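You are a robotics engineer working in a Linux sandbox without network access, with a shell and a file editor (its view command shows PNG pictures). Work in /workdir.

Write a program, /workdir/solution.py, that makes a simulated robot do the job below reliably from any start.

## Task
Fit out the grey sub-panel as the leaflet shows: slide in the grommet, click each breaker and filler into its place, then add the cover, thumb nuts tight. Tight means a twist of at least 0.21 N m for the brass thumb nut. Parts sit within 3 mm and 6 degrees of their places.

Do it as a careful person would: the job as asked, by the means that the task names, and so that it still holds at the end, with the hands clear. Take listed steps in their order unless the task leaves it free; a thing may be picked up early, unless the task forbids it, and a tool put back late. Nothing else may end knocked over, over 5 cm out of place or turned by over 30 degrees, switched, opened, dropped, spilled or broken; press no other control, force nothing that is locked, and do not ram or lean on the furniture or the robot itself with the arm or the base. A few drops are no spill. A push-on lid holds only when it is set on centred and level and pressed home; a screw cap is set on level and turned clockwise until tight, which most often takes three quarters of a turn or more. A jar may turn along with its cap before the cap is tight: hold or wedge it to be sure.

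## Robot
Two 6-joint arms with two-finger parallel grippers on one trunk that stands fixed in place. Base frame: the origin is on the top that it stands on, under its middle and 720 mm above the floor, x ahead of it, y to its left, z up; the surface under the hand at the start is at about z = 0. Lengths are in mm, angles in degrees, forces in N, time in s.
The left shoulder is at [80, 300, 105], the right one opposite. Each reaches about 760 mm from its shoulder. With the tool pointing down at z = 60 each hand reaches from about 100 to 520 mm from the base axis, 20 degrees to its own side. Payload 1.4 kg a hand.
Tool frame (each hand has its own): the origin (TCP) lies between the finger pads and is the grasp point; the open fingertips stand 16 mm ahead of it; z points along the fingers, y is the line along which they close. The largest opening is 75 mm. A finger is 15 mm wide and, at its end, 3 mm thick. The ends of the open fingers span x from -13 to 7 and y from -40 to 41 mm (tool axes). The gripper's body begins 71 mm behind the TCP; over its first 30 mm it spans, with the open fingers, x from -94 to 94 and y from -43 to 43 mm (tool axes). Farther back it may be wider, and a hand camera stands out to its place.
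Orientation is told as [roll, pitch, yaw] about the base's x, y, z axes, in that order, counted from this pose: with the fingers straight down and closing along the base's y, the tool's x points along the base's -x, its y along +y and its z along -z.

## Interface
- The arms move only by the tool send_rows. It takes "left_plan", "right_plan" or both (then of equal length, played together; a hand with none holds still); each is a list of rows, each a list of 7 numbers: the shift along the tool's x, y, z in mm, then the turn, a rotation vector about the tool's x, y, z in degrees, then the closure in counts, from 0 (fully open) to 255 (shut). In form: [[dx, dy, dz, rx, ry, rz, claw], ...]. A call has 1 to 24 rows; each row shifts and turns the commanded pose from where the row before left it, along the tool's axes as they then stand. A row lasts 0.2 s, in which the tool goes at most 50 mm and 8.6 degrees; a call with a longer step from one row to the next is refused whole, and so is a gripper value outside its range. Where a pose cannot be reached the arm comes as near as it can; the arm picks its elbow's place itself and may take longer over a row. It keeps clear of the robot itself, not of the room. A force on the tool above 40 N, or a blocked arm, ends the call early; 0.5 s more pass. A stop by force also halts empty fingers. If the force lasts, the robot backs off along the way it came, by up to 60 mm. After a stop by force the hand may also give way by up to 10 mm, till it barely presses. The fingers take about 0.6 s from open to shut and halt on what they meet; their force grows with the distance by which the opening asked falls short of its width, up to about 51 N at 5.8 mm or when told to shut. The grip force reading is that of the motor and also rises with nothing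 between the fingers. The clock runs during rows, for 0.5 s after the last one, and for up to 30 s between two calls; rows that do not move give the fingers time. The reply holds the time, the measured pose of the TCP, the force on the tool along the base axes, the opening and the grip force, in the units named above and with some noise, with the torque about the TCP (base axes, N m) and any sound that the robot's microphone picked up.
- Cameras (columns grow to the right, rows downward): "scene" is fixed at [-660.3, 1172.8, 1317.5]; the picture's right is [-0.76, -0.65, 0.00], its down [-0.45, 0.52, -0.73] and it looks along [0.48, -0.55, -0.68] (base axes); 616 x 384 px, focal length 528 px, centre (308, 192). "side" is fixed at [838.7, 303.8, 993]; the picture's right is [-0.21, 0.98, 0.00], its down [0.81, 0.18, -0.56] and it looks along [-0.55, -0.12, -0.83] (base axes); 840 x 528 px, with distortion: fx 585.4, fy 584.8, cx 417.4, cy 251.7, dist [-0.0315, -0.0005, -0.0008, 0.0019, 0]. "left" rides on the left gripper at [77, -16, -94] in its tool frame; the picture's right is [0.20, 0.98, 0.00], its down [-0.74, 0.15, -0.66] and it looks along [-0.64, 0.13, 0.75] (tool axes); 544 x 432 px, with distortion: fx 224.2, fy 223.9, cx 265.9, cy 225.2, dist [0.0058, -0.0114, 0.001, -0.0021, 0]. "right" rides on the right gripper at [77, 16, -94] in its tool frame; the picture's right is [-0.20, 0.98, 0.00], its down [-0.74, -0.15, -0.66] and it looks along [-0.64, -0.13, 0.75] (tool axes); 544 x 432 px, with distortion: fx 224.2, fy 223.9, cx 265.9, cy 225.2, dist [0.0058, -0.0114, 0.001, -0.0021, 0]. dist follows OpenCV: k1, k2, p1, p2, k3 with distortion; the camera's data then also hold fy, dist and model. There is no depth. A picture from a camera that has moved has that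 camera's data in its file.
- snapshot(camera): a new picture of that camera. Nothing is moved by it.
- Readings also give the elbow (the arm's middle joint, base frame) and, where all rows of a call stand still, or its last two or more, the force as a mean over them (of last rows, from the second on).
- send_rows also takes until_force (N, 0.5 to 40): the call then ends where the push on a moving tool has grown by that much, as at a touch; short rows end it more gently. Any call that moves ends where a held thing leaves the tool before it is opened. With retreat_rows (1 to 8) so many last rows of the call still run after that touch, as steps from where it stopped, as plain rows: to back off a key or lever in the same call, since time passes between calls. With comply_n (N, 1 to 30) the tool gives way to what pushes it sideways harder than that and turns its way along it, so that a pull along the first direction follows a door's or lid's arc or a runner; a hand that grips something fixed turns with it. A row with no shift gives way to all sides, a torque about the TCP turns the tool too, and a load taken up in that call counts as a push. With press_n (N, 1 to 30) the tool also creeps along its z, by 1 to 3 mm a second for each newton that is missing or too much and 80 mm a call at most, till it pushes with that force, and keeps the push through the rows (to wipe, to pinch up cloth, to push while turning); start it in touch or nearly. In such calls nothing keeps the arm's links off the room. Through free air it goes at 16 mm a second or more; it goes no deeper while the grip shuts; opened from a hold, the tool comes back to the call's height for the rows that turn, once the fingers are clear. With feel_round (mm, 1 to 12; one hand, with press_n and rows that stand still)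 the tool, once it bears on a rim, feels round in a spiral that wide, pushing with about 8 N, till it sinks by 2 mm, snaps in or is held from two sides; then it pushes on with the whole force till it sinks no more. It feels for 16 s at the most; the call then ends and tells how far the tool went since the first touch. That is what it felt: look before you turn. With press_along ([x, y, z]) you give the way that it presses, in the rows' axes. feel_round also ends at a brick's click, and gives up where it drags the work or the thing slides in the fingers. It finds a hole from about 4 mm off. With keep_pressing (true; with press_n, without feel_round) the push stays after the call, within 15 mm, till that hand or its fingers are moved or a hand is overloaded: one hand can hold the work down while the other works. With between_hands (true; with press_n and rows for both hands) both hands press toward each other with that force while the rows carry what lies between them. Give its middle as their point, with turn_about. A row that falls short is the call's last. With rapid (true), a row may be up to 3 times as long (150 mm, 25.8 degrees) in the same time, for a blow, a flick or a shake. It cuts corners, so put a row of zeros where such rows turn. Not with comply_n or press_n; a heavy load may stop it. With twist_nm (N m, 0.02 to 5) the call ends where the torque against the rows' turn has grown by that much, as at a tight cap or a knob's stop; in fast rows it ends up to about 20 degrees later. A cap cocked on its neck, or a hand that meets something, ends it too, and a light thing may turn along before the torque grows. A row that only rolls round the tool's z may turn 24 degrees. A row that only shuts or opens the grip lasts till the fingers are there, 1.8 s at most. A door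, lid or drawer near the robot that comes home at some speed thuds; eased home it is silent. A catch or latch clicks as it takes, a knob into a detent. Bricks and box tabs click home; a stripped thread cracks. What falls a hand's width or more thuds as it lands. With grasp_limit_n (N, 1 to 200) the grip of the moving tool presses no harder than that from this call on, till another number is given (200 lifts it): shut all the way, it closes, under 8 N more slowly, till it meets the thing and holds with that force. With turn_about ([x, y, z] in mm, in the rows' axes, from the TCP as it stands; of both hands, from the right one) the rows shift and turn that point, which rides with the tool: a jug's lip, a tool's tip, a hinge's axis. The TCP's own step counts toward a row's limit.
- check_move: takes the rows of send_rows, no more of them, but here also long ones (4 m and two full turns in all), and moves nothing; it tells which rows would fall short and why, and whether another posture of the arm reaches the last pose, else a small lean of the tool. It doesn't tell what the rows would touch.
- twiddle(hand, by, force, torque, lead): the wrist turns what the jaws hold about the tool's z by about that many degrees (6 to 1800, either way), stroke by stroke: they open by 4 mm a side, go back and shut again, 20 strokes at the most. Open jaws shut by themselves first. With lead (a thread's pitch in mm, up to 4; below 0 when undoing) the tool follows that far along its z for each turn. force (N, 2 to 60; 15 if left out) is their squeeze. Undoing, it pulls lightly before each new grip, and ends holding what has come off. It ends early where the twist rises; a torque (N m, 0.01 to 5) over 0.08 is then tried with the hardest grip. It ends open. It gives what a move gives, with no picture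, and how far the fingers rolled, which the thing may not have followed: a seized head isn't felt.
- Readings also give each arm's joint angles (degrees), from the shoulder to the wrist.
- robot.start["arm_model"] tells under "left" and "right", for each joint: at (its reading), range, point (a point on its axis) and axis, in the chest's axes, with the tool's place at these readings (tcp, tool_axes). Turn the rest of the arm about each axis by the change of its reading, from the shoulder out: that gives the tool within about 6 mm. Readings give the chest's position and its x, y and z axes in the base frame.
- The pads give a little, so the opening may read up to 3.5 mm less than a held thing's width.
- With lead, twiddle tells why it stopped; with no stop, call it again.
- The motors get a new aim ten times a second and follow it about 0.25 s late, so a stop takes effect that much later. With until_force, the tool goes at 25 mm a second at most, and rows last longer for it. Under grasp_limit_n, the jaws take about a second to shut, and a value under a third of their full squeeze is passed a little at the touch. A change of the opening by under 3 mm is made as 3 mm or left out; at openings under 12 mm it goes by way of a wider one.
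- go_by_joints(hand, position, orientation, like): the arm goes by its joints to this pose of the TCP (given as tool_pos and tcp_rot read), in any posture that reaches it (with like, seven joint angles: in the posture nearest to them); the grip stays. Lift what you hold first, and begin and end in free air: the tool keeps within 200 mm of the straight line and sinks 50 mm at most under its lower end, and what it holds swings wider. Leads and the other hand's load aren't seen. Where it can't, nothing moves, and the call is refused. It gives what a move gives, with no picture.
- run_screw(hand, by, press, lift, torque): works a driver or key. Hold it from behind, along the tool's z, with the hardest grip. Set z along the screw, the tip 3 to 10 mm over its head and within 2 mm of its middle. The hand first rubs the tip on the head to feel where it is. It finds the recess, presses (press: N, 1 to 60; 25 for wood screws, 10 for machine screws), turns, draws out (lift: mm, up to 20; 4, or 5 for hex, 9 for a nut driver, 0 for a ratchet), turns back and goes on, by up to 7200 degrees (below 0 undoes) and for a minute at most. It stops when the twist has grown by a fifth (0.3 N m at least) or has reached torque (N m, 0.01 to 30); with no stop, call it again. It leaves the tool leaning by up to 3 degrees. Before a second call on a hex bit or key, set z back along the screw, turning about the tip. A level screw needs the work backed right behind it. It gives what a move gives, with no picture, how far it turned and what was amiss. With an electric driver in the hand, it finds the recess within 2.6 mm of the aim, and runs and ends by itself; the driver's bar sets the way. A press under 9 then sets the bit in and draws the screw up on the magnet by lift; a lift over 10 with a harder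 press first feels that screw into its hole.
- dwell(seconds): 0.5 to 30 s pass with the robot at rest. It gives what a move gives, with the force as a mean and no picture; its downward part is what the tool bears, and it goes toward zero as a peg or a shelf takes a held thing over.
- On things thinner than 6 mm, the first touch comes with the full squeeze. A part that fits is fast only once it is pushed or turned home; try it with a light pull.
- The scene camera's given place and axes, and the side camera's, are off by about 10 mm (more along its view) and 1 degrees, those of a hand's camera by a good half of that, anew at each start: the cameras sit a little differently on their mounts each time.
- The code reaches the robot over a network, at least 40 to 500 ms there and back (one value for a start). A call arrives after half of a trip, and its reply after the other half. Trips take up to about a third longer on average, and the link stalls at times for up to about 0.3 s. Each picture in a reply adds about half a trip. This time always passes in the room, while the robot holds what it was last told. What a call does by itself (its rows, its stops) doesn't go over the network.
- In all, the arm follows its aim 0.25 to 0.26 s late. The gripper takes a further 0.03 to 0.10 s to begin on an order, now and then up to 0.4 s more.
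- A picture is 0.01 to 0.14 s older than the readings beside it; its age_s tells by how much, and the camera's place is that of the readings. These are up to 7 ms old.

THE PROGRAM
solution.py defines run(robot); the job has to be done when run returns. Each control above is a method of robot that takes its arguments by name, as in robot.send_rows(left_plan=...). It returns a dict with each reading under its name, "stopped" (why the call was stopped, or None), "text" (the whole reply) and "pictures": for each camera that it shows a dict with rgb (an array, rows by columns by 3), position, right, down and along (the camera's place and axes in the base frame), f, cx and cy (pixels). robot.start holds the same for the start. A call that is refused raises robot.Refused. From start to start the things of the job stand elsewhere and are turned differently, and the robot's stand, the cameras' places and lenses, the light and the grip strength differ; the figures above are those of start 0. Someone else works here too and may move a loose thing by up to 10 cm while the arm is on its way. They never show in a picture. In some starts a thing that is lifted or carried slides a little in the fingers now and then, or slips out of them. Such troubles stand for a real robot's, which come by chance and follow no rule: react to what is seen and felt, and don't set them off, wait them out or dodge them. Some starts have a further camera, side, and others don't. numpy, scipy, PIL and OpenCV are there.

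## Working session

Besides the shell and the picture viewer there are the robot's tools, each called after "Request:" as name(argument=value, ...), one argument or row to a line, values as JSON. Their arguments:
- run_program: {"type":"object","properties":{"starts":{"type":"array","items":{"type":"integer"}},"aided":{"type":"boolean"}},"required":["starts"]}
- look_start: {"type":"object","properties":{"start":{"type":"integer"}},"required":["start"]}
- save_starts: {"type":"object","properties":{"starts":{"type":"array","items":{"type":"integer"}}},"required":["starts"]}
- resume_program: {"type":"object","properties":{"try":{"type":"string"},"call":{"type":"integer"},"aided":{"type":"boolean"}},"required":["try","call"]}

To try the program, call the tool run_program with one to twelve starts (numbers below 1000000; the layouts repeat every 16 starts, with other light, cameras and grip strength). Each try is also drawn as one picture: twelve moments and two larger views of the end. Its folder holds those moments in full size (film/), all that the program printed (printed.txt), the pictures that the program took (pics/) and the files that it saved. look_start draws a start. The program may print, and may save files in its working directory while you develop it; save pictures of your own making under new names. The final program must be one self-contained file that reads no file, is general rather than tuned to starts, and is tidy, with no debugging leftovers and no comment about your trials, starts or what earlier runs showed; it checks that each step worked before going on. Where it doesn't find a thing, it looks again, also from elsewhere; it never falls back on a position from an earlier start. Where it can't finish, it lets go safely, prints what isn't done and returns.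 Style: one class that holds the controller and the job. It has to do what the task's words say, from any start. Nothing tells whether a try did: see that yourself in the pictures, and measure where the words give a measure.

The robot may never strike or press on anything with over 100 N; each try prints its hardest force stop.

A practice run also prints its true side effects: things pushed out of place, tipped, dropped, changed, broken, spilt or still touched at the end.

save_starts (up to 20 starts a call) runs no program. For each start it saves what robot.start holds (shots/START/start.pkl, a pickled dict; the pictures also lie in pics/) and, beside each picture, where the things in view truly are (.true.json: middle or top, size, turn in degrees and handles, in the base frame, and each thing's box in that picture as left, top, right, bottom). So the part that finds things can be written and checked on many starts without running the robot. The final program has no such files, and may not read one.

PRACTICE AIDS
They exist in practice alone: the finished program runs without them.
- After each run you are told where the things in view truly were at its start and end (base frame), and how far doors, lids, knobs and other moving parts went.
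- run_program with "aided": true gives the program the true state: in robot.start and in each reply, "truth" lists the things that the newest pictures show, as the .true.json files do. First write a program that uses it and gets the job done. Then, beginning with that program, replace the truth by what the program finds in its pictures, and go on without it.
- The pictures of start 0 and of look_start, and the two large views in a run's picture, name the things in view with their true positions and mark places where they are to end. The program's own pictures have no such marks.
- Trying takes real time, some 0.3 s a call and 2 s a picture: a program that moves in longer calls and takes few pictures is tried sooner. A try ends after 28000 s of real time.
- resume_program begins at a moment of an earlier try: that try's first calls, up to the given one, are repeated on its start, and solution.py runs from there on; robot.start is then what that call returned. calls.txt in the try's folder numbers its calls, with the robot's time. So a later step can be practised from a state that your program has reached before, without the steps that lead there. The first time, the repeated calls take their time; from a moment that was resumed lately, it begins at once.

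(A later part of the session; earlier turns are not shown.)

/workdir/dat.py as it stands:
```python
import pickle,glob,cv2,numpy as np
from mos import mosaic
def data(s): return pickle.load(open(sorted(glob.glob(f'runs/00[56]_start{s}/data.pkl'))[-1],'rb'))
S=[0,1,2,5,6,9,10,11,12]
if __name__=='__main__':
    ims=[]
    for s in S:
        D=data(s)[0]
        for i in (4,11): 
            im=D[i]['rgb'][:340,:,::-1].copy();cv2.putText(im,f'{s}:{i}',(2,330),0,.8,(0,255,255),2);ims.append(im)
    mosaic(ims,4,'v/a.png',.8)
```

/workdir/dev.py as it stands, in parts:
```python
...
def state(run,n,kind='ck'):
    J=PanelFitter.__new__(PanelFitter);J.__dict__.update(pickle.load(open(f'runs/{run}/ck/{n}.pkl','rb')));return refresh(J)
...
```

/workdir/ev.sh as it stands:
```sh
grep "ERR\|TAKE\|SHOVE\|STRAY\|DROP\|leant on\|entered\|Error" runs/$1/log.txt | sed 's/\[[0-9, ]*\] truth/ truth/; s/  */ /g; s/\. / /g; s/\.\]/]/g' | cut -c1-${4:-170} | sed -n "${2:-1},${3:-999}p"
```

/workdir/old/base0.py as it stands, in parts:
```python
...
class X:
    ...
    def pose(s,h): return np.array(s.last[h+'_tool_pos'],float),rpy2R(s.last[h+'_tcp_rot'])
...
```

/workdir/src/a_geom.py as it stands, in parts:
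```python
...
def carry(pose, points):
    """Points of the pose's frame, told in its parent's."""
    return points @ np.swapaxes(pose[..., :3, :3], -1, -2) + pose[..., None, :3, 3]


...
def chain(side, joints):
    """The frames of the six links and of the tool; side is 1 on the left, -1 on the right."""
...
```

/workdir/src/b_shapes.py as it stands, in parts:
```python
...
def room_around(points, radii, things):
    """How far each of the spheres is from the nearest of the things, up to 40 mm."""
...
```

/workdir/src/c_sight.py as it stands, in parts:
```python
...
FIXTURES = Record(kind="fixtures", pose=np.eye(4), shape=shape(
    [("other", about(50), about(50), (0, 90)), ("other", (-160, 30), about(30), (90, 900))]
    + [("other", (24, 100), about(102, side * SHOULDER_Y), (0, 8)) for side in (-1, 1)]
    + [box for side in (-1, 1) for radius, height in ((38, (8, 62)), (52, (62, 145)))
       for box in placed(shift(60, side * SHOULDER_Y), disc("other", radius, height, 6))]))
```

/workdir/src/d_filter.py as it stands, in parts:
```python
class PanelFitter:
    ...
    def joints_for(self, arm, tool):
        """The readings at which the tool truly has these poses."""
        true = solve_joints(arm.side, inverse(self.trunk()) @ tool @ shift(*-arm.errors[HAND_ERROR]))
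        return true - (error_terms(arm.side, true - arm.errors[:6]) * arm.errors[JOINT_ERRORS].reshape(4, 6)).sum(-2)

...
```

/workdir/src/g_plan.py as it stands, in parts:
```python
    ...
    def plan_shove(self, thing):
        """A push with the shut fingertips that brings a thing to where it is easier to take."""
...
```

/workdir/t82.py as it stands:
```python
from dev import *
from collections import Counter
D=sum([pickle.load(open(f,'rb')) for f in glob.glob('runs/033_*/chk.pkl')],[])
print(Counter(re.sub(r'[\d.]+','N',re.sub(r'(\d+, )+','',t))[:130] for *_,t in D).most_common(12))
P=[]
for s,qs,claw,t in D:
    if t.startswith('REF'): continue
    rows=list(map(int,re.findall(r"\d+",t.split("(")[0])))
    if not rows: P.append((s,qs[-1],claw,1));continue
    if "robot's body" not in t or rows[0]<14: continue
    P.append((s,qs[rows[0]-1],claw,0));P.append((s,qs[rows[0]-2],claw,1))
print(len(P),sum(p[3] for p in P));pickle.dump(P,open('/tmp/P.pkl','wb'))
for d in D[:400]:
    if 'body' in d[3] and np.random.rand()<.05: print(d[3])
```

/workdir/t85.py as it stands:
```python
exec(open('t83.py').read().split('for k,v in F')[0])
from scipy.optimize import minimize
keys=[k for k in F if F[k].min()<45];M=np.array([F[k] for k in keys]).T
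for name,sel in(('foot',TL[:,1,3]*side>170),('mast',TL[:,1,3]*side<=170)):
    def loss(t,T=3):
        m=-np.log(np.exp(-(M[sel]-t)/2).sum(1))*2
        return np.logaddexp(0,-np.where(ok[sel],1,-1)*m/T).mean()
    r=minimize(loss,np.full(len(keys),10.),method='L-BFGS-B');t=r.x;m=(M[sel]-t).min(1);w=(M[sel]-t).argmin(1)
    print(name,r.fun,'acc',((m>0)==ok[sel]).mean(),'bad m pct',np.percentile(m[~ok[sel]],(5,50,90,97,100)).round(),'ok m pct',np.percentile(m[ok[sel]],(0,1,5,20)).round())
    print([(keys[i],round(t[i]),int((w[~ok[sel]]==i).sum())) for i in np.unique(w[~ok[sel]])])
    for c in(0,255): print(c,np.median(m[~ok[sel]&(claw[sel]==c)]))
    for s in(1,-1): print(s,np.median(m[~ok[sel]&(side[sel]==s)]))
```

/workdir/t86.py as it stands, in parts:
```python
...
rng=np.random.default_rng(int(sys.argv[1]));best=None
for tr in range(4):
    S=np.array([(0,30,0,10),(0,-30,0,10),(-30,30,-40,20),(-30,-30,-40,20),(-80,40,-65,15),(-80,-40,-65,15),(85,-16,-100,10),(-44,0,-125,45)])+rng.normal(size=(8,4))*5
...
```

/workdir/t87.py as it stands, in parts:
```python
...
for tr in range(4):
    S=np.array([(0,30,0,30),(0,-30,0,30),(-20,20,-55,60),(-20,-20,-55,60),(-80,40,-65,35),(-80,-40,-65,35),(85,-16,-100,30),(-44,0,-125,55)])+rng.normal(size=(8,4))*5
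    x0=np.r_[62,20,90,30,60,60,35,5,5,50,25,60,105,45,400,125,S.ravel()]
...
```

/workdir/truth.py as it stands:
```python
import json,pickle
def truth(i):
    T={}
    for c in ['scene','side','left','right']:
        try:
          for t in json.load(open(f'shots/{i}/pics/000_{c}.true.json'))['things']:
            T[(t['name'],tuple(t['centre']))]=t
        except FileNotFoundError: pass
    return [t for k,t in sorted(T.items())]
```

```bash
cd /workdir; export OMP_NUM_THREADS=1 OPENBLAS_NUM_THREADS=1; sed "s/033_/034_/; s/for k in range(3).*//; s/(0,30,0,30),(0,-30,0,30)/(0,10,0,30),(0,-10,0,30)/; s/range(4)/range(2)/" t86.py > t88.py; python3 t88.py 0; sed -i "s/033_/034_/; s#/tmp/P.pkl#/tmp/P.pkl#" t82.py; python3 t82.py | head -2 | cut -c1-400; python3 t85.py
```

```text
0 1727.2073791313326 [-10.5  -4.9   0.4   9.4  19.1] [-14.   -3.3  -0.3]
1 1385.8078012136045 [-11.1  -4.6   0.2   6.6  17.3] [-8.9 -3.3  1. ]
[ 61.  27. 100.  49.  51.  60.  38.   5.   5.  80.  29.  60. 104.  59.   0.  -0.]
[[  23.   18.   18.   -4.]
 [  32.  -29.   -1.   -2.]
 [ -14.    1.  -79.   47.]
 [ -27.   -1.  -19.   27.]
 [ -75.   39.  -82.   16.]
 [ -98.  -37.  -70.   11.]
 [  94.  -19. -103.   14.]
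 [ -60.    2.  -89.   48.]]
[[17  0 10  0]
 [12  0 13  1]
 [ 8  0  2 37]
 [11  0 12  0]
 [ 0  0  1  4]
 [ 1  0  2  2]
 [ 9  0  8 84]
 [ 3  0 10  4]]
[('every row is in reach', 747), ("left hand would fall short: row N (row N: the arm would meet the robot's body; short by N mm and N degrees; no clear posture reach", 134), ("right hand would fall short: row N (row N: the arm would meet the robot's body; short by N mm and N degrees; no clear posture reac", 118), ("right hand would fall short: row N (row N: the arm would meet the robot's body; sho
1249 998
foot 0.5073679555523172 acc 0.7806451612903226 bad m pct [-13.  -1.   8.  19.  25.] ok m pct [-12.  -9.  -4.   2.]
[(('wrist', 'post'), 20, 3), (('cam', 'plate'), 23, 6), (('fing', 'plate'), -5, 11), (('cam', 'cyl'), -2, 1), (('fing', 'cyl'), 2, 16), (('rail', 'sh'), 6, 40), (('cam', 'sh'), -10, 85), (('bar', 'sh'), -9, 4), (('fing', 'sh'), -12, 4)]
0 -1.4760413179683471
255 -1.0628655866401182
1 -1.0926462659572653
-1 -2.080744641821461
mast 0.37352324334915843 acc 0.8791732909379968 bad m pct [-11.   1.  18.  22.  25.] ok m pct [-15.  -7.  -1.   8.]
[(('motor', 'mast'), -2, 5), (('cam', 'mast'), -26, 7), (('fing', 'mast'), -25, 29), (('rail', 'post'), -18, 3), (('cam', 'post'), -33, 4), (('bar', 'post'), -24, 10), (('cam', 'plate'), 16, 2), (('bar', 'plate'), 3, 1), (('fing', 'plate'), -7, 3), (('rail', 'cyl'), 7, 1), (('cam', 'cyl'), 18, 3), (('cam', 'sh'), -6, 9), (('fing', 'sh'), 11, 4)]
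0 2.873962288360506
255 -0.5369994693767204
1 2.7834049880383667
-1 -0.21968967139166296
```

```bash
cd /workdir; sed -n 1,100p src/d_filter.py
```

```text
class PanelFitter:
    """The controller and the job."""

    def __init__(self, robot):
        self.robot = robot
        self.troubles = (RuntimeError, ValueError, robot.Refused)
        self.random = np.random.default_rng(0)
        self.things = []
        self.entered = 0
        self.panel = None
        self.working = None
        self.done = 0
        self.clicked = False
        self.losses = []
        self.covariance = np.diag(np.r_[TRUNK_ERRORS, ARM_ERRORS, ARM_ERRORS] ** 2)
        self.trunk_errors = np.zeros(3)
        self.arms = [Record(name=name, side=side, states=3 + np.arange(len(ARM_ERRORS)) + i * len(ARM_ERRORS),
                            errors=np.zeros(len(ARM_ERRORS)), joints=None, claw=0, load=None, spheres=arm_spheres(side),
                            lens=robot.start["pictures"][name], grey=np.zeros(3), finger_looks=0, panel_looks=0)
                     for i, (name, side) in enumerate((("right", -1), ("left", 1)))]
        self.read(robot.start)
        for arm in self.arms:
            arm.given_mount = inverse(chain(arm.side, arm.joints)[6]) @ camera_pose(arm.lens)

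    # What is known of the arms and the things: one Kalman filter.

    def read(self, reply):
        """Take in a reply's readings. Joints that have moved have new play."""
        self.clicked |= "snap" in reply.get("text", "")
        for arm in self.arms:
            roll, pitch, yaw = reply[arm.name + "_tcp_rot"]
            tool = shift(*reply[arm.name + "_tool_pos"]) @ turn(Z, yaw) @ turn(Y, pitch) @ turn(X, roll) @ DOWN
            joints = solve_joints(arm.side, tool)
            if arm.joints is not None:
                kept, play = np.exp(-norm(joints - arm.joints) / 25 - np.abs(joints - arm.joints) / 10), arm.states[PLAY]
                arm.errors[PLAY] *= kept
                self.covariance[play] *= kept[:, None]
                self.covariance[:, play] *= kept
                self.covariance[play, play] += ARM_ERRORS[PLAY] ** 2 * (1 - kept**2)
            arm.joints, arm.width = joints, reply[arm.name + "_grip_width"]
            arm.force, arm.moment = np.array(reply[arm.name + "_contact_force"]), np.array(reply[arm.name + "_moment"])
            if arm.load:
                arm.load.pose = self.tool(arm) @ arm.load.grip

    def trunk(self):
        height, roll, pitch = self.trunk_errors
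        return shift(z=height) @ turn(X, roll) @ turn(Y, pitch)

    def links(self, arm, joints=None):
        """Where the arm's links and its tool truly are at these readings, by default the present ones."""
        joints = arm.joints if joints is None else joints
        bias = (error_terms(arm.side, joints) * arm.errors[JOINT_ERRORS].reshape(4, 6)).sum(-2)
        links = self.trunk() @ chain(arm.side, joints + bias)
        links[..., 6, :, :] = links[..., 6, :, :] @ shift(*arm.errors[HAND_ERROR])
        return links

    def joints_for(self, arm, tool):
        """The readings at which the tool truly has these poses."""
        true = solve_joints(arm.side, inverse(self.trunk()) @ tool @ shift(*-arm.errors[HAND_ERROR]))
        return true - (error_terms(arm.side, true - arm.errors[:6]) * arm.errors[JOINT_ERRORS].reshape(4, 6)).sum(-2)

    def tool(self, arm):
        return self.links(arm)[6]

    @staticmethod
    def mount(arm):
        return nudge(arm.given_mount, arm.errors[MOUNT_ERROR])

    def add(self, arm, kind, pose, doubt):
        """Enter a thing that rests where the arm has seen or left it; its x, y and yaw join the filter."""
        taken = {thing.states[0] for thing in self.things}
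        states = np.arange(3) + next(i for i in itertools.count(self.arms[-1].states[-1] + 1, 3) if i not in taken)
        self.entered += 1
        thing = Record(number=self.entered, kind=kind, shape=SHAPES[kind], pose=pose, states=states, sightings=0, misses=0,
                       seen_from=np.zeros(3), votes=np.zeros(len(CLOUD_ROWS)), failures=[], stray=False)
        self.covariance = np.pad(self.covariance, (0, max(0, states[-1] + 1 - len(self.covariance))))
        self.covariance[states] = self.covariance[:, states] = 0
        self.covariance[states, states] = np.square(doubt)
        ties = np.eye(len(self.covariance))
        ties[states] = 2 * ties[states] - self.sensitivity(arm, thing, pose)[[0, 1, 5]]
        self.covariance = ties @ self.covariance @ ties.T
        self.things.append(thing)
        return thing

    def forget(self, thing):
        self.things = [other for other in self.things if other is not thing]

    def doubt(self, thing):
        """A thing may have moved: it has to be found anew, beginning where it was."""
        thing.misses += 1
        self.losses = [(kind, pose) for kind, pose in self.losses if kind != thing.kind or norm((pose - thing.pose)[:3, 3]) > 60]
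        self.losses.append((thing.kind, thing.pose))

    def sensitivity(self, arm, thing, pose):
        """How the thing's pose, as the arm's camera sees it, changes with each state."""
        links, slopes = self.links(arm), np.zeros((6, len(self.covariance)))
        axes = np.r_[links[range(6), :3, JOINT_AXES], links[6, :3, :3].T, np.eye(3)[:2]]
        pivots = np.r_[links[:6, :3, 3], np.tile((links[6] @ self.mount(arm))[:3, 3], (3, 1)), np.zeros((2, 3))]
```

```bash
cd /workdir; export OMP_NUM_THREADS=1 OPENBLAS_NUM_THREADS=1; cat > t89.py <<'E'
from dev import *
def nominal(J,arm,q,w):
    sp=arm.spheres[arm.spheres[:,0]==6];T=chain(arm.side,q)[:,6];p=carry(T,sp[:,1:4])+(sp[:,5]*w/2)[:,None]*T[:,None,:3,Y]
    r=room_around(p,sp[:,4],[FIXTURES]);return r[:,sp[:,1]<50].min(),r[:,sp[:,1]>50].min()
for run,n,num in(('032_start134',1088,15),('032_start140',644,11)):
    J=state(run,n);t=[t for t in J.things if t.number==num][0];print(run,t.kind,t.pose[:3,3],[a.errors[:6] for a in J.arms])
    old=J.pushing_hand
    def ph(arm,thing,way,length):
        r=old(arm,thing,way,length)
        if r.room>0:
            q=J.joints_for(arm,np.array([r.start,r.end]));print(arm.name,way[:2],length,'room %.1f'%r.room,'nominal',np.round(nominal(J,arm,q,0)),np.round(nominal(J,arm,q,75)),(chain(arm.side,q)[0,6]-r.start)[:3,3].round())
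        return r
    J.pushing_hand=ph;J.allowed=lambda *a:False;t0=time.time();J.plan_shove(t);print(time.time()-t0)
E
python3 t89.py
```

```text
032_start134 blue [  53.08 -153.63   12.3 ] [array([ 1.19,  0.57,  0.12, -2.22,  0.17,  0.1 ]), array([ 1.53,  0.81,  0.34,  0.97, -0.55,  0.9 ])]
right [1.   0.02] 45 room 6.9 nominal [24. 40.] [-2. 40.] [ 7. -4.  2.]
left [1.   0.02] 45 room 0.8 nominal [12. 18.] [12. 18.] [ -9. -10.  11.]
right [0.85 0.52] 45 room 6.3 nominal [15. 21.] [ 2. 21.] [ 8. -4.  4.]
right [0.96 0.28] 45 room 6.0 nominal [24. 18.] [-4. 18.] [ 7. -5.  2.]
right [0.69 0.72] 45 room 3.9 nominal [ 5. 26.] [-7. 26.] [-0. -7.  3.]
left [0.69 0.72] 45 room 2.2 nominal [ 9. 40.] [-9. 40.] [-10.  -6.  10.]
right [0.96 0.28] 75 room 6.9 nominal [18. 34.] [-5. 34.] [ 6. -5.  1.]
right [1.   0.02] 110 room 6.0 nominal [24. 21.] [ 4. 21.] [ 7. -5.  2.]
left [1.   0.02] 110 room 1.4 nominal [3. 5.] [3. 5.] [-9. -9. 10.]
right [1.   0.02] 75 room 7.0 nominal [20. 40.] [-0. 40.] [ 7. -5.  1.]
left [1.   0.02] 75 room 0.3 nominal [32. 32.] [29. 32.] [-8. -7. 11.]
right [0.48 0.88] 45 room 2.7 nominal [ 3. 40.] [-5. 40.] [ 1. -8.  2.]
left [0.48 0.88] 45 room 0.8 nominal [12. 40.] [-2. 40.] [-9. -8. 11.]
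right [ 0.97 -0.24] 45 room 6.6 nominal [31. 36.] [ 0. 36.] [ 9. -2.  6.]
right [0.48 0.88] 75 room 3.0 nominal [ 6. 40.] [-7. 40.] [-3. -3.  5.]
left [0.48 0.88] 75 room 2.2 nominal [ 5. 40.] [-14.  40.] [-9. -7. 11.]
right [0.24 0.97] 45 room 4.0 nominal [ 4. 12.] [-7. 12.] [-3. -3.  3.]
left [0.24 0.97] 45 room 3.2 nominal [13. 40.] [-4. 40.] [-9. -8. 11.]
right [0.85 0.52] 75 room 5.1 nominal [11. 10.] [-2. 10.] [ 9. -4.  3.]
right [0.69 0.72] 75 room 3.5 nominal [ 2. 40.] [-9. 40.] [ 4. -7.  2.]
left [0.69 0.72] 75 room 2.9 nominal [-2. 37.] [-12.  37.] [-9. -7. 11.]
right [-0.02  1.  ] 45 room 5.5 nominal [ 4. 10.] [-4. 10.] [-3. -4.  3.]
left [-0.02  1.  ] 45 room 2.7 nominal [ 2. 32.] [ 2. 32.] [-9. -8.  9.]
right [ 0.97 -0.24] 75 room 4.9 nominal [16. 13.] [-2. 13.] [ 6. -5.  2.]
right [ 0.97 -0.24] 110 room 5.9 nominal [ 7. 40.] [ 7. 40.] [ 8. -4.  4.]
right [0.24 0.97] 75 room 3.0 nominal [ 3. 30.] [-8. 30.] [-3. -4.  3.]
left [0.24 0.97] 75 room 2.3 nominal [11. 17.] [-6. 17.] [-9. -8. 11.]
right [0.96 0.28] 110 room 6.9 nominal [26. 35.] [ 0. 35.] [ 7. -4.  3.]
right [0.48 0.88] 110 room 2.2 nominal [ 3. 11.] [-13.  11.] [ 3. -8.  1.]
left [0.48 0.88] 110 room 1.5 nominal [11. 23.] [-5. 23.] [-9. -8. 11.]
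right [0.24 0.97] 110 room 3.9 nominal [ 6. 27.] [ 5. 27.] [ 1. -8.  2.]
left [0.24 0.97] 110 room 0.9 nominal [12. 38.] [-1. 38.] [-9. -8. 11.]
3.360710620880127
032_start140 yellow [ 138.51 -241.51   12.3 ] [array([-1.09,  0.48, -0.04,  1.34,  0.09,  1.46]), array([-0.58,  0.8 , -0.28, -0.96, -1.67, -2.09])]
right [0.02 1.  ] 75 room 0.1 nominal [ 8. 19.] [ 7. 19.] [ 5.  6. -1.]
left [0.02 1.  ] 75 room 4.2 nominal [11.  2.] [3. 2.] [11.  2.  8.]
right [0.02 1.  ] 45 room 2.0 nominal [11. 40.] [-8. 40.] [ 6.  3. -1.]
left [0.02 1.  ] 45 room 2.5 nominal [13.  8.] [6. 8.] [10.  2.  8.]
right [-0.24  0.97] 110 room 2.5 nominal [ 7. 40.] [-10.  40.] [ 4.  5. -1.]
right [0.02 1.  ] 110 room 2.8 nominal [10. 40.] [-8. 40.] [ 3.  5. -1.]
left [0.02 1.  ] 110 room 1.7 nominal [ 9. -6.] [ 1. -6.] [12.  2.  8.]
1.08504056930542
```

```bash
cd /workdir; grep -n -A22 "SHOVE blue178" runs/031_start118/log.txt | cut -c1-260; grep -n -A22 "SHOVE blue21" runs/030_start102/log.txt | cut -c1-260
```

```text
1739:SHOVE blue178 right at [  53. -154.   12.   90.    0.   93.] -> [  97. -141.   12.   90.    0.   93.] room 8.3
1740-  #1320 r 3  t1527 F[-0.4, -0.7, 1.0] M[-0.02, 0.04, -0.03] w0.0 
1741-  #1321 r 13  t1530 F[-0.2, 0.0, 0.5] M[-0.02, -0.01, 0.03] w0.0 
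1742-  #1322 look r pan4:0.63/3.8 blu178:0.80/0.5
1743-  #1323 r 2  t1531 F[-0.3, -0.3, 0.1] M[-0.02, 0.01, -0.03] w0.0 
1744-     miss [-0.7 -1.5  0.6 -0.1  0.1  0.1]
1745-  #1324 r 5 {'until_force': 15} t1533 F[0.0, 0.1, -0.5] M[-0.04, 0.06, -0.02] w0.0 
1746-     miss [-1.1  1.3  1.4  0.3  0.5  0.4]
1747-  #1325 r 2  t1534 F[-0.1, -0.2, 0.6] M[-0.02, 0.0, -0.01] w0.0 
1748-     miss [ 0.6  0.4 -0.3 -0.1 -0.3 -0.2]
1749-  #1326 r 7 {'until_force': 15} t1535 F[-0.1, 0.4, 0.4] M[0.01, 0.0, -0.02] w0.0 right hand out of reach, approached as far as the arm can: row 1 (row 1: the arm would meet the robot's body; short by 7.0 mm and 0.0 degrees)
1750-     miss [-54.8 -16.3  -1.   -0.2  -0.3  -0.2]
1751-  #1327 r 7  t1537 F[-0.6, -0.8, -0.8] M[0.05, -0.04, 0.0] w0.0 
1752-     miss [ 2.6  1.6 -0.7  0.2 -0.3 -0.1]
1753-CK 1327 advance 9 blue missing ['blue'] t1537 cpu 175
1754-  #1328 r 12  t1540 F[-0.2, 0.2, 0.4] M[-0.02, -0.02, -0.03] w75.0 
1755-  #1329 look r blu178:0.30/2.1! blu179:0.64/1.5
1756-  #1330 r 6  t1543 F[-0.2, 0.7, -0.8] M[0.0, -0.04, -0.02] w75.0 
1757-  #1332 check right hand would fall short: row 15, 16 (row 15: the arm would meet the robot's body; short by 47.0 mm and 0.0 degrees; no clear posture reaches the l
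1758-  #1333 check right hand would fall short: row 14, 15, 16 (row 14: the arm would meet the robot's body; short by 10.0 mm and 0.0 degrees; no clear posture reaches t
1759-  #1334 check right hand would fall short: row 14, 15, 16 (row 14: the arm would meet the robot's body; short by 9.0 mm and 1.0 degrees; no clear posture reaches th
1760-  #1335 check every row is in reach
1761-  #1336 check right hand would fall short: row 13, 14, 15, 16 (row 13: the arm would meet the robot's body; short by 10.0 mm and 18.0 degrees; no clear posture reac
1296:SHOVE blue21 right at [  53. -154.   12.   90.   -0.   93.] -> [  92. -131.   12.   90.   -0.   93.] room 6.3
1297-  #945 l 3 {'until_force': 25} t1288 F[0.4, 0.8, -0.8] M[0.0, 0.0, 0.02] w68.4 
1298-     miss [ 0.8 -0.   0.6 -0.1 -0.1  0. ]
1299-  #946 l 24  t1294 F[-0.4, 0.8, 1.7] M[0.01, 0.03, -0.02] w74.9 
1300-  #947 l 3  t1295 F[0.3, 0.2, 0.4] M[0.02, -0.02, -0.01] w74.9 
1301-  #948 r 3  t1297 F[0.2, -0.4, -0.4] M[-0.01, 0.03, 0.01] w0.0 
1302-  #949 r 24  t1302 F[-0.5, -2.3, -1.6] M[0.02, 0.02, 0.04] w0.0 
1303-  #950 r 16  t1306 F[0.7, -0.3, -0.3] M[0.02, 0.0, -0.02] w0.0 right hand out of reach, approached as far as the arm can: row 15 (row 15: the arm would meet the robot's body; short by 8.0 mm and 5.0 degrees)
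1304-  #951 look r blu21:0.81/2.6
1305-  #952 r 4  t1307 F[-0.1, 0.5, -0.5] M[-0.03, 0.05, 0.0] w0.0 right hand out of reach, approached as far as the arm can: row 1 (row 1: the arm would meet the robot's body; short by 5.0 mm and 2.0 degrees)
1306-     miss [ 1.2  2.9 14.2  1.   1.7 -5.3]
1307-  #953 r 7 {'until_force': 15} t1308 F[-0.1, 0.5, -0.2] M[0.03, 0.02, -0.03] w0.0 right hand out of reach, approached as far as the arm can: row 1 (row 1: the arm would meet the robot's body; short by 8.0 mm and 1.0 degrees)
1308-     miss [-1.  -2.3 47.6  1.   1.7 -5.3]
1309-  #954 r 7  t1309 F[-0.1, 1.0, 0.0] M[-0.04, 0.0, 0.0] w0.0 right hand out of reach, approached as far as the arm can: row 1 (row 1: the arm would meet the robot's body; short by 9.0 mm and 1.0 degrees)
1310-     miss [-1.2 -2.7 50.6  1.   1.7 -5.3]
1311-  #955 r 7  t1310 F[0.3, 0.7, 0.6] M[0.03, 0.01, 0.0] w0.0 right hand out of reach, approached as far as the arm can: row 1 (row 1: the arm would meet the robot's body; short by 8.0 mm and 1.0 degrees)
1312-     miss [-1.2 -2.7 50.6  1.   1.7 -5.3]
1313-  #956 r 9 {'until_force': 15} t1314 F[0.8, -1.4, 0.9] M[-0.07, -0.03, -0.04] w0.0 stopped in row 8 (right hand): the force on the tool changed by as much as was asked; the commanded pose now lies on the row's line, as far along as the tool got
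1314-     miss [-4.6  3.1 19.4  2.6 -0.4 -0.6]
1315-  #957 r 7  t1316 F[0.6, 0.0, -1.2] M[0.02, -0.01, 0.0] w0.0 
1316-     miss [ 0.1 -0.6 -3.4 -0.5  0.3  0.2]
1317-CK 957 advance 9 blue missing ['blue'] t1316 cpu 83
1318-  #958 r 13  t1320 F[-0.1, -0.1, -0.3] M[0.01, -0.01, -0.03] w74.9 
```

```bash
cd /workdir; cat src/h_survey.py; bash ev.sh 032_start135 1 999 150 | tail -22 | head -14;  bash ev.sh 032_start138 1 999 150 | tail -18 | head -8
```

```text
    # Finding the things.

    def glance(self, arm):
        return self.view_of(arm, self.robot.snapshot(camera=arm.name)["pictures"][arm.name])

    def look(self, arm):
        """Take a picture and bring all that shows in it up to date."""
        view = self.glance(arm)
        view.panel_found = arm.panel_looks >= 2 and self.track(view, self.panel)
        if not view.panel_found and view.panel_found is not None and not arm.load:
            view.panel_found = self.seek_panel(view)
        arm.panel_looks += bool(view.panel_found)
        if arm.panel_looks >= 3:
            self.review(view)
        return view

    def review(self, view):
        """Measure the known things, drop those that are gone, and enter new ones."""
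        for thing in sorted(self.things, key=lambda thing: norm(thing.pose[:3, 3] - view.camera[:3, 3])):
            if thing is not self.panel and self.track(view, thing) is False:
                if thing.sightings > 1:
                    self.doubt(thing)
                else:
                    thing.misses += 1
                if thing.misses > min(thing.sightings, 3) or self.colours_of(view, thing, thing.pose)[0] < 0.4:
                    self.forget(thing)
        if self.missing():
            self.discover(view)

    def lookouts(self, arm):
        """Clear postures from which the camera looks at the table."""
        postures = self.random.uniform((-120, -25, -62, -32, -40, -104), (120, 60, 40, -11, 40, 104), (9000, 6))
        height = self.links(arm, postures)[:, 6, Z, 3]
        postures = postures[(height > 125) & (height < 230)]
        return postures[self.clearance(arm, postures, OPEN_WIDTH, self.obstacles(arm) + self.clutter()) > self.berth(arm) + 3]

    def in_sight(self, arm, joints, points, farthest, steepest):
        """Which of the points the camera has in view at each of the readings, near enough and from high enough."""
        cameras = self.links(arm, joints)[:, 6] @ self.mount(arm)
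        local = carry(inverse(cameras), points)
        clear = cv2.erode(hand_mask(arm.lens, arm.side, OPEN_WIDTH, self.mount(arm)), np.ones((25, 25)))
        shows = (sample(clear, project(arm.lens, local)) > 0.5) & (local[..., Z] > 50)
        return shows & (norm(local) < farthest) & (cameras[:, None, Z, 3] - points[:, Z] > steepest * norm(local))

    def visit(self, arm, posture):
        """Look from a posture, if there is a way to it."""
        try:
            self.travel(arm, posture, OPEN_WIDTH, blind=True)
        except RuntimeError:
            return None
        return self.look(arm)

    def find_panel(self):
        """Search the strip ahead of the robot with both cameras."""
        for arm in self.arms:
            self.look(arm)
        x, y = grid(np.arange(200, 401, 50.0), np.arange(-500, 501, 50.0))
        cells, wanted = np.c_[x, y, 0 * x + 15], np.ones(len(x))
        for arm in [arm for arm in self.arms for _ in range(3)] * 4:
            if self.panel:
                return
            postures = self.lookouts(arm)
            postures = postures[np.abs(postures[:, 0] + 25 * arm.side) < 45]
            seen = self.in_sight(arm, postures, cells, 430, 0.55)
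            best = (seen @ wanted / (1 + np.abs(postures - arm.joints).max(1) / 100)).argmax()
            wanted[seen[best]] *= 0.3
            self.visit(arm, postures[best])
        if not self.panel:
            raise RuntimeError("the panel is not found")

    def calibrate(self, arm):
        """Learn an arm's errors by looking at the panel from very different postures."""
        self.engage(arm)
        x, y = grid(np.linspace(-100, 100, 5), np.linspace(-120, 120, 5))
        visited = [arm.joints]
        while arm.panel_looks < 7 and len(visited) < 16:
            postures = self.lookouts(arm)
            share = self.in_sight(arm, postures, carry(self.panel.pose, np.c_[x, y, 0 * x + 20]), 470, 0.5).mean(1)
            postures = postures[share >= (0.7 if arm.panel_looks > 2 else 0.85) * share.max()]
            visited.append(postures[norm((postures[:, None] - visited) * (2, 2, 2, 3, 2, 0.7)).min(1).argmax()])
            self.visit(arm, visited[-1])
        if arm.panel_looks < 3:
            raise RuntimeError(f"the {arm.name} camera does not find the panel")

    def look_from_best(self, worth):
        """Look from the posture, of either arm, that is worth the most for the way to it; the arm, that posture and the view."""
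        choices = []
        for arm in self.arms:
            postures = self.lookouts(arm)
            moves = np.abs(postures - arm.joints).max(1)
            merits = worth(arm, postures) * (moves > 15) / (200 + moves + 100 * (arm is not self.working))
            choices += [(merits.max(), arm, postures[merits.argmax()])] if len(postures) else []
        _, arm, posture = max(choices, key=lambda choice: choice[0])
        self.engage(arm)
        return arm, posture, self.visit(arm, posture)

    def seek(self, kinds, near, looks):
        """Look round, first near a point, until none of these kinds is missing; the views taken."""
        x, y = grid(np.arange(-20, 601, 40.0), np.arange(-600, 661, 40.0) + self.panel.pose[Y, 3])
        cells = np.c_[x, y, 0 * x + 15]
        wanted = np.ones(len(cells)) if near is None else 0.01 + np.exp(-(norm(cells[:, :2] - near[:2]) / 130) ** 2)
        views = []
        for _ in range(looks):
            missing = set(kinds) & set(self.missing())
            if not missing:
                break
            unsure = [thing for thing in self.things if thing.kind in missing and (thing.misses or thing.sightings < 2)]
            spots = np.concatenate([cells] + [carry(thing.pose, thing.shape.landmarks) for thing in unsure])
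            weights = np.r_[wanted, np.full(len(spots) - len(cells), wanted.sum() / 100)]
            arm, posture, view = self.look_from_best(lambda arm, postures: self.in_sight(arm, postures, spots, SIGHT, 0.55) @ weights)
            seen = self.in_sight(arm, posture[None], cells, SIGHT, 0.55)[0]
            wanted[seen] *= 0.7
            if view:
                eye = view.camera[:3, 3]
                wanted[seen] *= np.where(cast(eye, cells[seen] - eye, gather(self.scenery(view)))[0] > 1, 0.3, 1)
                views.append(view)
        return views

    def inspect(self, point):
        """Views of what is at a point, from near by and from different sides."""
        views, eyes, around = [], [point], point + np.transpose(grid(*[(-25, 25)] * 3))

        def worth(arm, postures):
            cameras = (self.links(arm, postures)[:, 6] @ self.mount(arm))[:, :3, 3]
            apart = norm(cameras[:, None] - eyes).min(1).clip(None, 130)
            return self.in_sight(arm, postures, around, SIGHT, 0.7).mean(1) ** 4 * apart / norm(cameras - point) ** 2

        for _ in range(5):
            arm, posture, view = self.look_from_best(worth)
            eyes.append((self.links(arm, posture)[6] @ self.mount(arm))[:3, 3])
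            views += [view] * bool(view)
        return views

    def seek_stray(self, kind, last, views):
        """Enter a lost thing that lies askew, or on another, if the views and some closer ones show it."""
        form, sure = SHAPES[kind], [thing for thing in self.things if thing.sightings > 1 and not thing.misses]
        clues = list(find_clues(views, sure, self.surroundings()))
        found = stray_pose(clues, kind, last, 300, sure, self.random)
        views = self.inspect(carry(found.pose, form.middle[None])[0]) if found.showing > 1 else []
        if kind not in self.missing() or not views:
            return
        clues += find_clues(views, sure, self.surroundings())
        found = stray_pose(clues, kind, found.pose, form.radius + 30, sure, self.random)
        if found.edges > max(1.5, 0.28 * found.showing) and abs(found.gap) < 6:
            outline = carry(found.pose, form.footprint)
            self.things = [thing for thing in self.things if thing.sightings > 1 and not thing.misses
                           or thing.kind != kind and room_around(outline, 0, [thing]).min() > 0]
            flat = flattened(found.pose @ shift(*form.middle)) @ shift(*-form.middle)
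            height = carry(flat, form.corners)[:, Z].min()
            on_table = is_flat(flat) and height < 2.5
            thing = self.add(self.working, kind, shift(z=-height) @ flat if on_table else found.pose, (1, 1, 2))
            thing.sightings, thing.stray = 2, not on_table

    def search(self, needed):
        """Find what has got lost, near where it was; the kind that is needed now, anywhere."""
        for kind, last in self.losses[::-1]:
            views = self.seek([kind], last[:3, 3], 8)
            if views and kind in self.missing():
                self.seek_stray(kind, last, views)
        self.seek([needed], None, 25)
        self.losses = [(kind, last) for kind, last in self.losses if kind in self.missing()]
DROP nut [ 32 -68 108]
ERR the nut has slipped out of the fingers 
STRAY? nut [327 64 149] truth [((295.0, 243.0, 68.0), 0), ((304.0, 52.0, 73.0), 90)]
 STRAY= [302 48 72] tilt 120 colour 11.9 edges 3.3 showing 8.8 gap -1.1 [305 55 77 130 -40 -50]
 STRAY= [304 45 71] tilt 96 colour 20.8 edges 6.3 showing 11.3 gap -0.9 [ 312 41 72 103 62 -104]
 entered [(260, True)]
TAKE nut260 right tilt 0 w 18 at [ 312 41 72 103 62 -104] -> [191 -62 13 90 0 166] last False cost 25
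SHOVE nut261 right at [190 -64 13 90 0 166] -> [235 -65 13 90 0 166] room 7.0
SHOVE nut261 right at [251 -81 13 90 -0 150] -> [ 262 -125 13 90 -0 150] room 6.7
SHOVE nut261 right at [ 251 -116 13 90 0 158] -> [ 208 -103 13 90 0 158] room 6.2
SHOVE nut261 right at [ 201 -101 13 90 -0 164] -> [180 -62 13 90 -0 164] room 6.5
SHOVE nut261 right at [ 150 -92 13 90 -0 -171] -> [ 189 -115 13 90 -0 -171] room 6.7
SHOVE nut262 right at [ 189 -106 13 90 0 -129] -> [ 233 -96 13 90 0 -129] room 6.5
SHOVE nut263 right at [224 -86 13 90 0 -83] -> [264 -65 13 90 0 -83] room 6.9
 entered [(217, True)]
TAKE nut217 left tilt 0 w 13 at [213 379 77 176 -0 176] -> [164 536 18 180 0 54] last False cost 31
ERR no way is found to bring a nut to its place 
ERR no way is found to bring a nut to its place 
ERR no way is found to bring a nut to its place 
ERR no way is found to bring a nut to its place 
ERR no way is found to bring a nut to its place 
ERR no way is found to bring a nut to its place 
```

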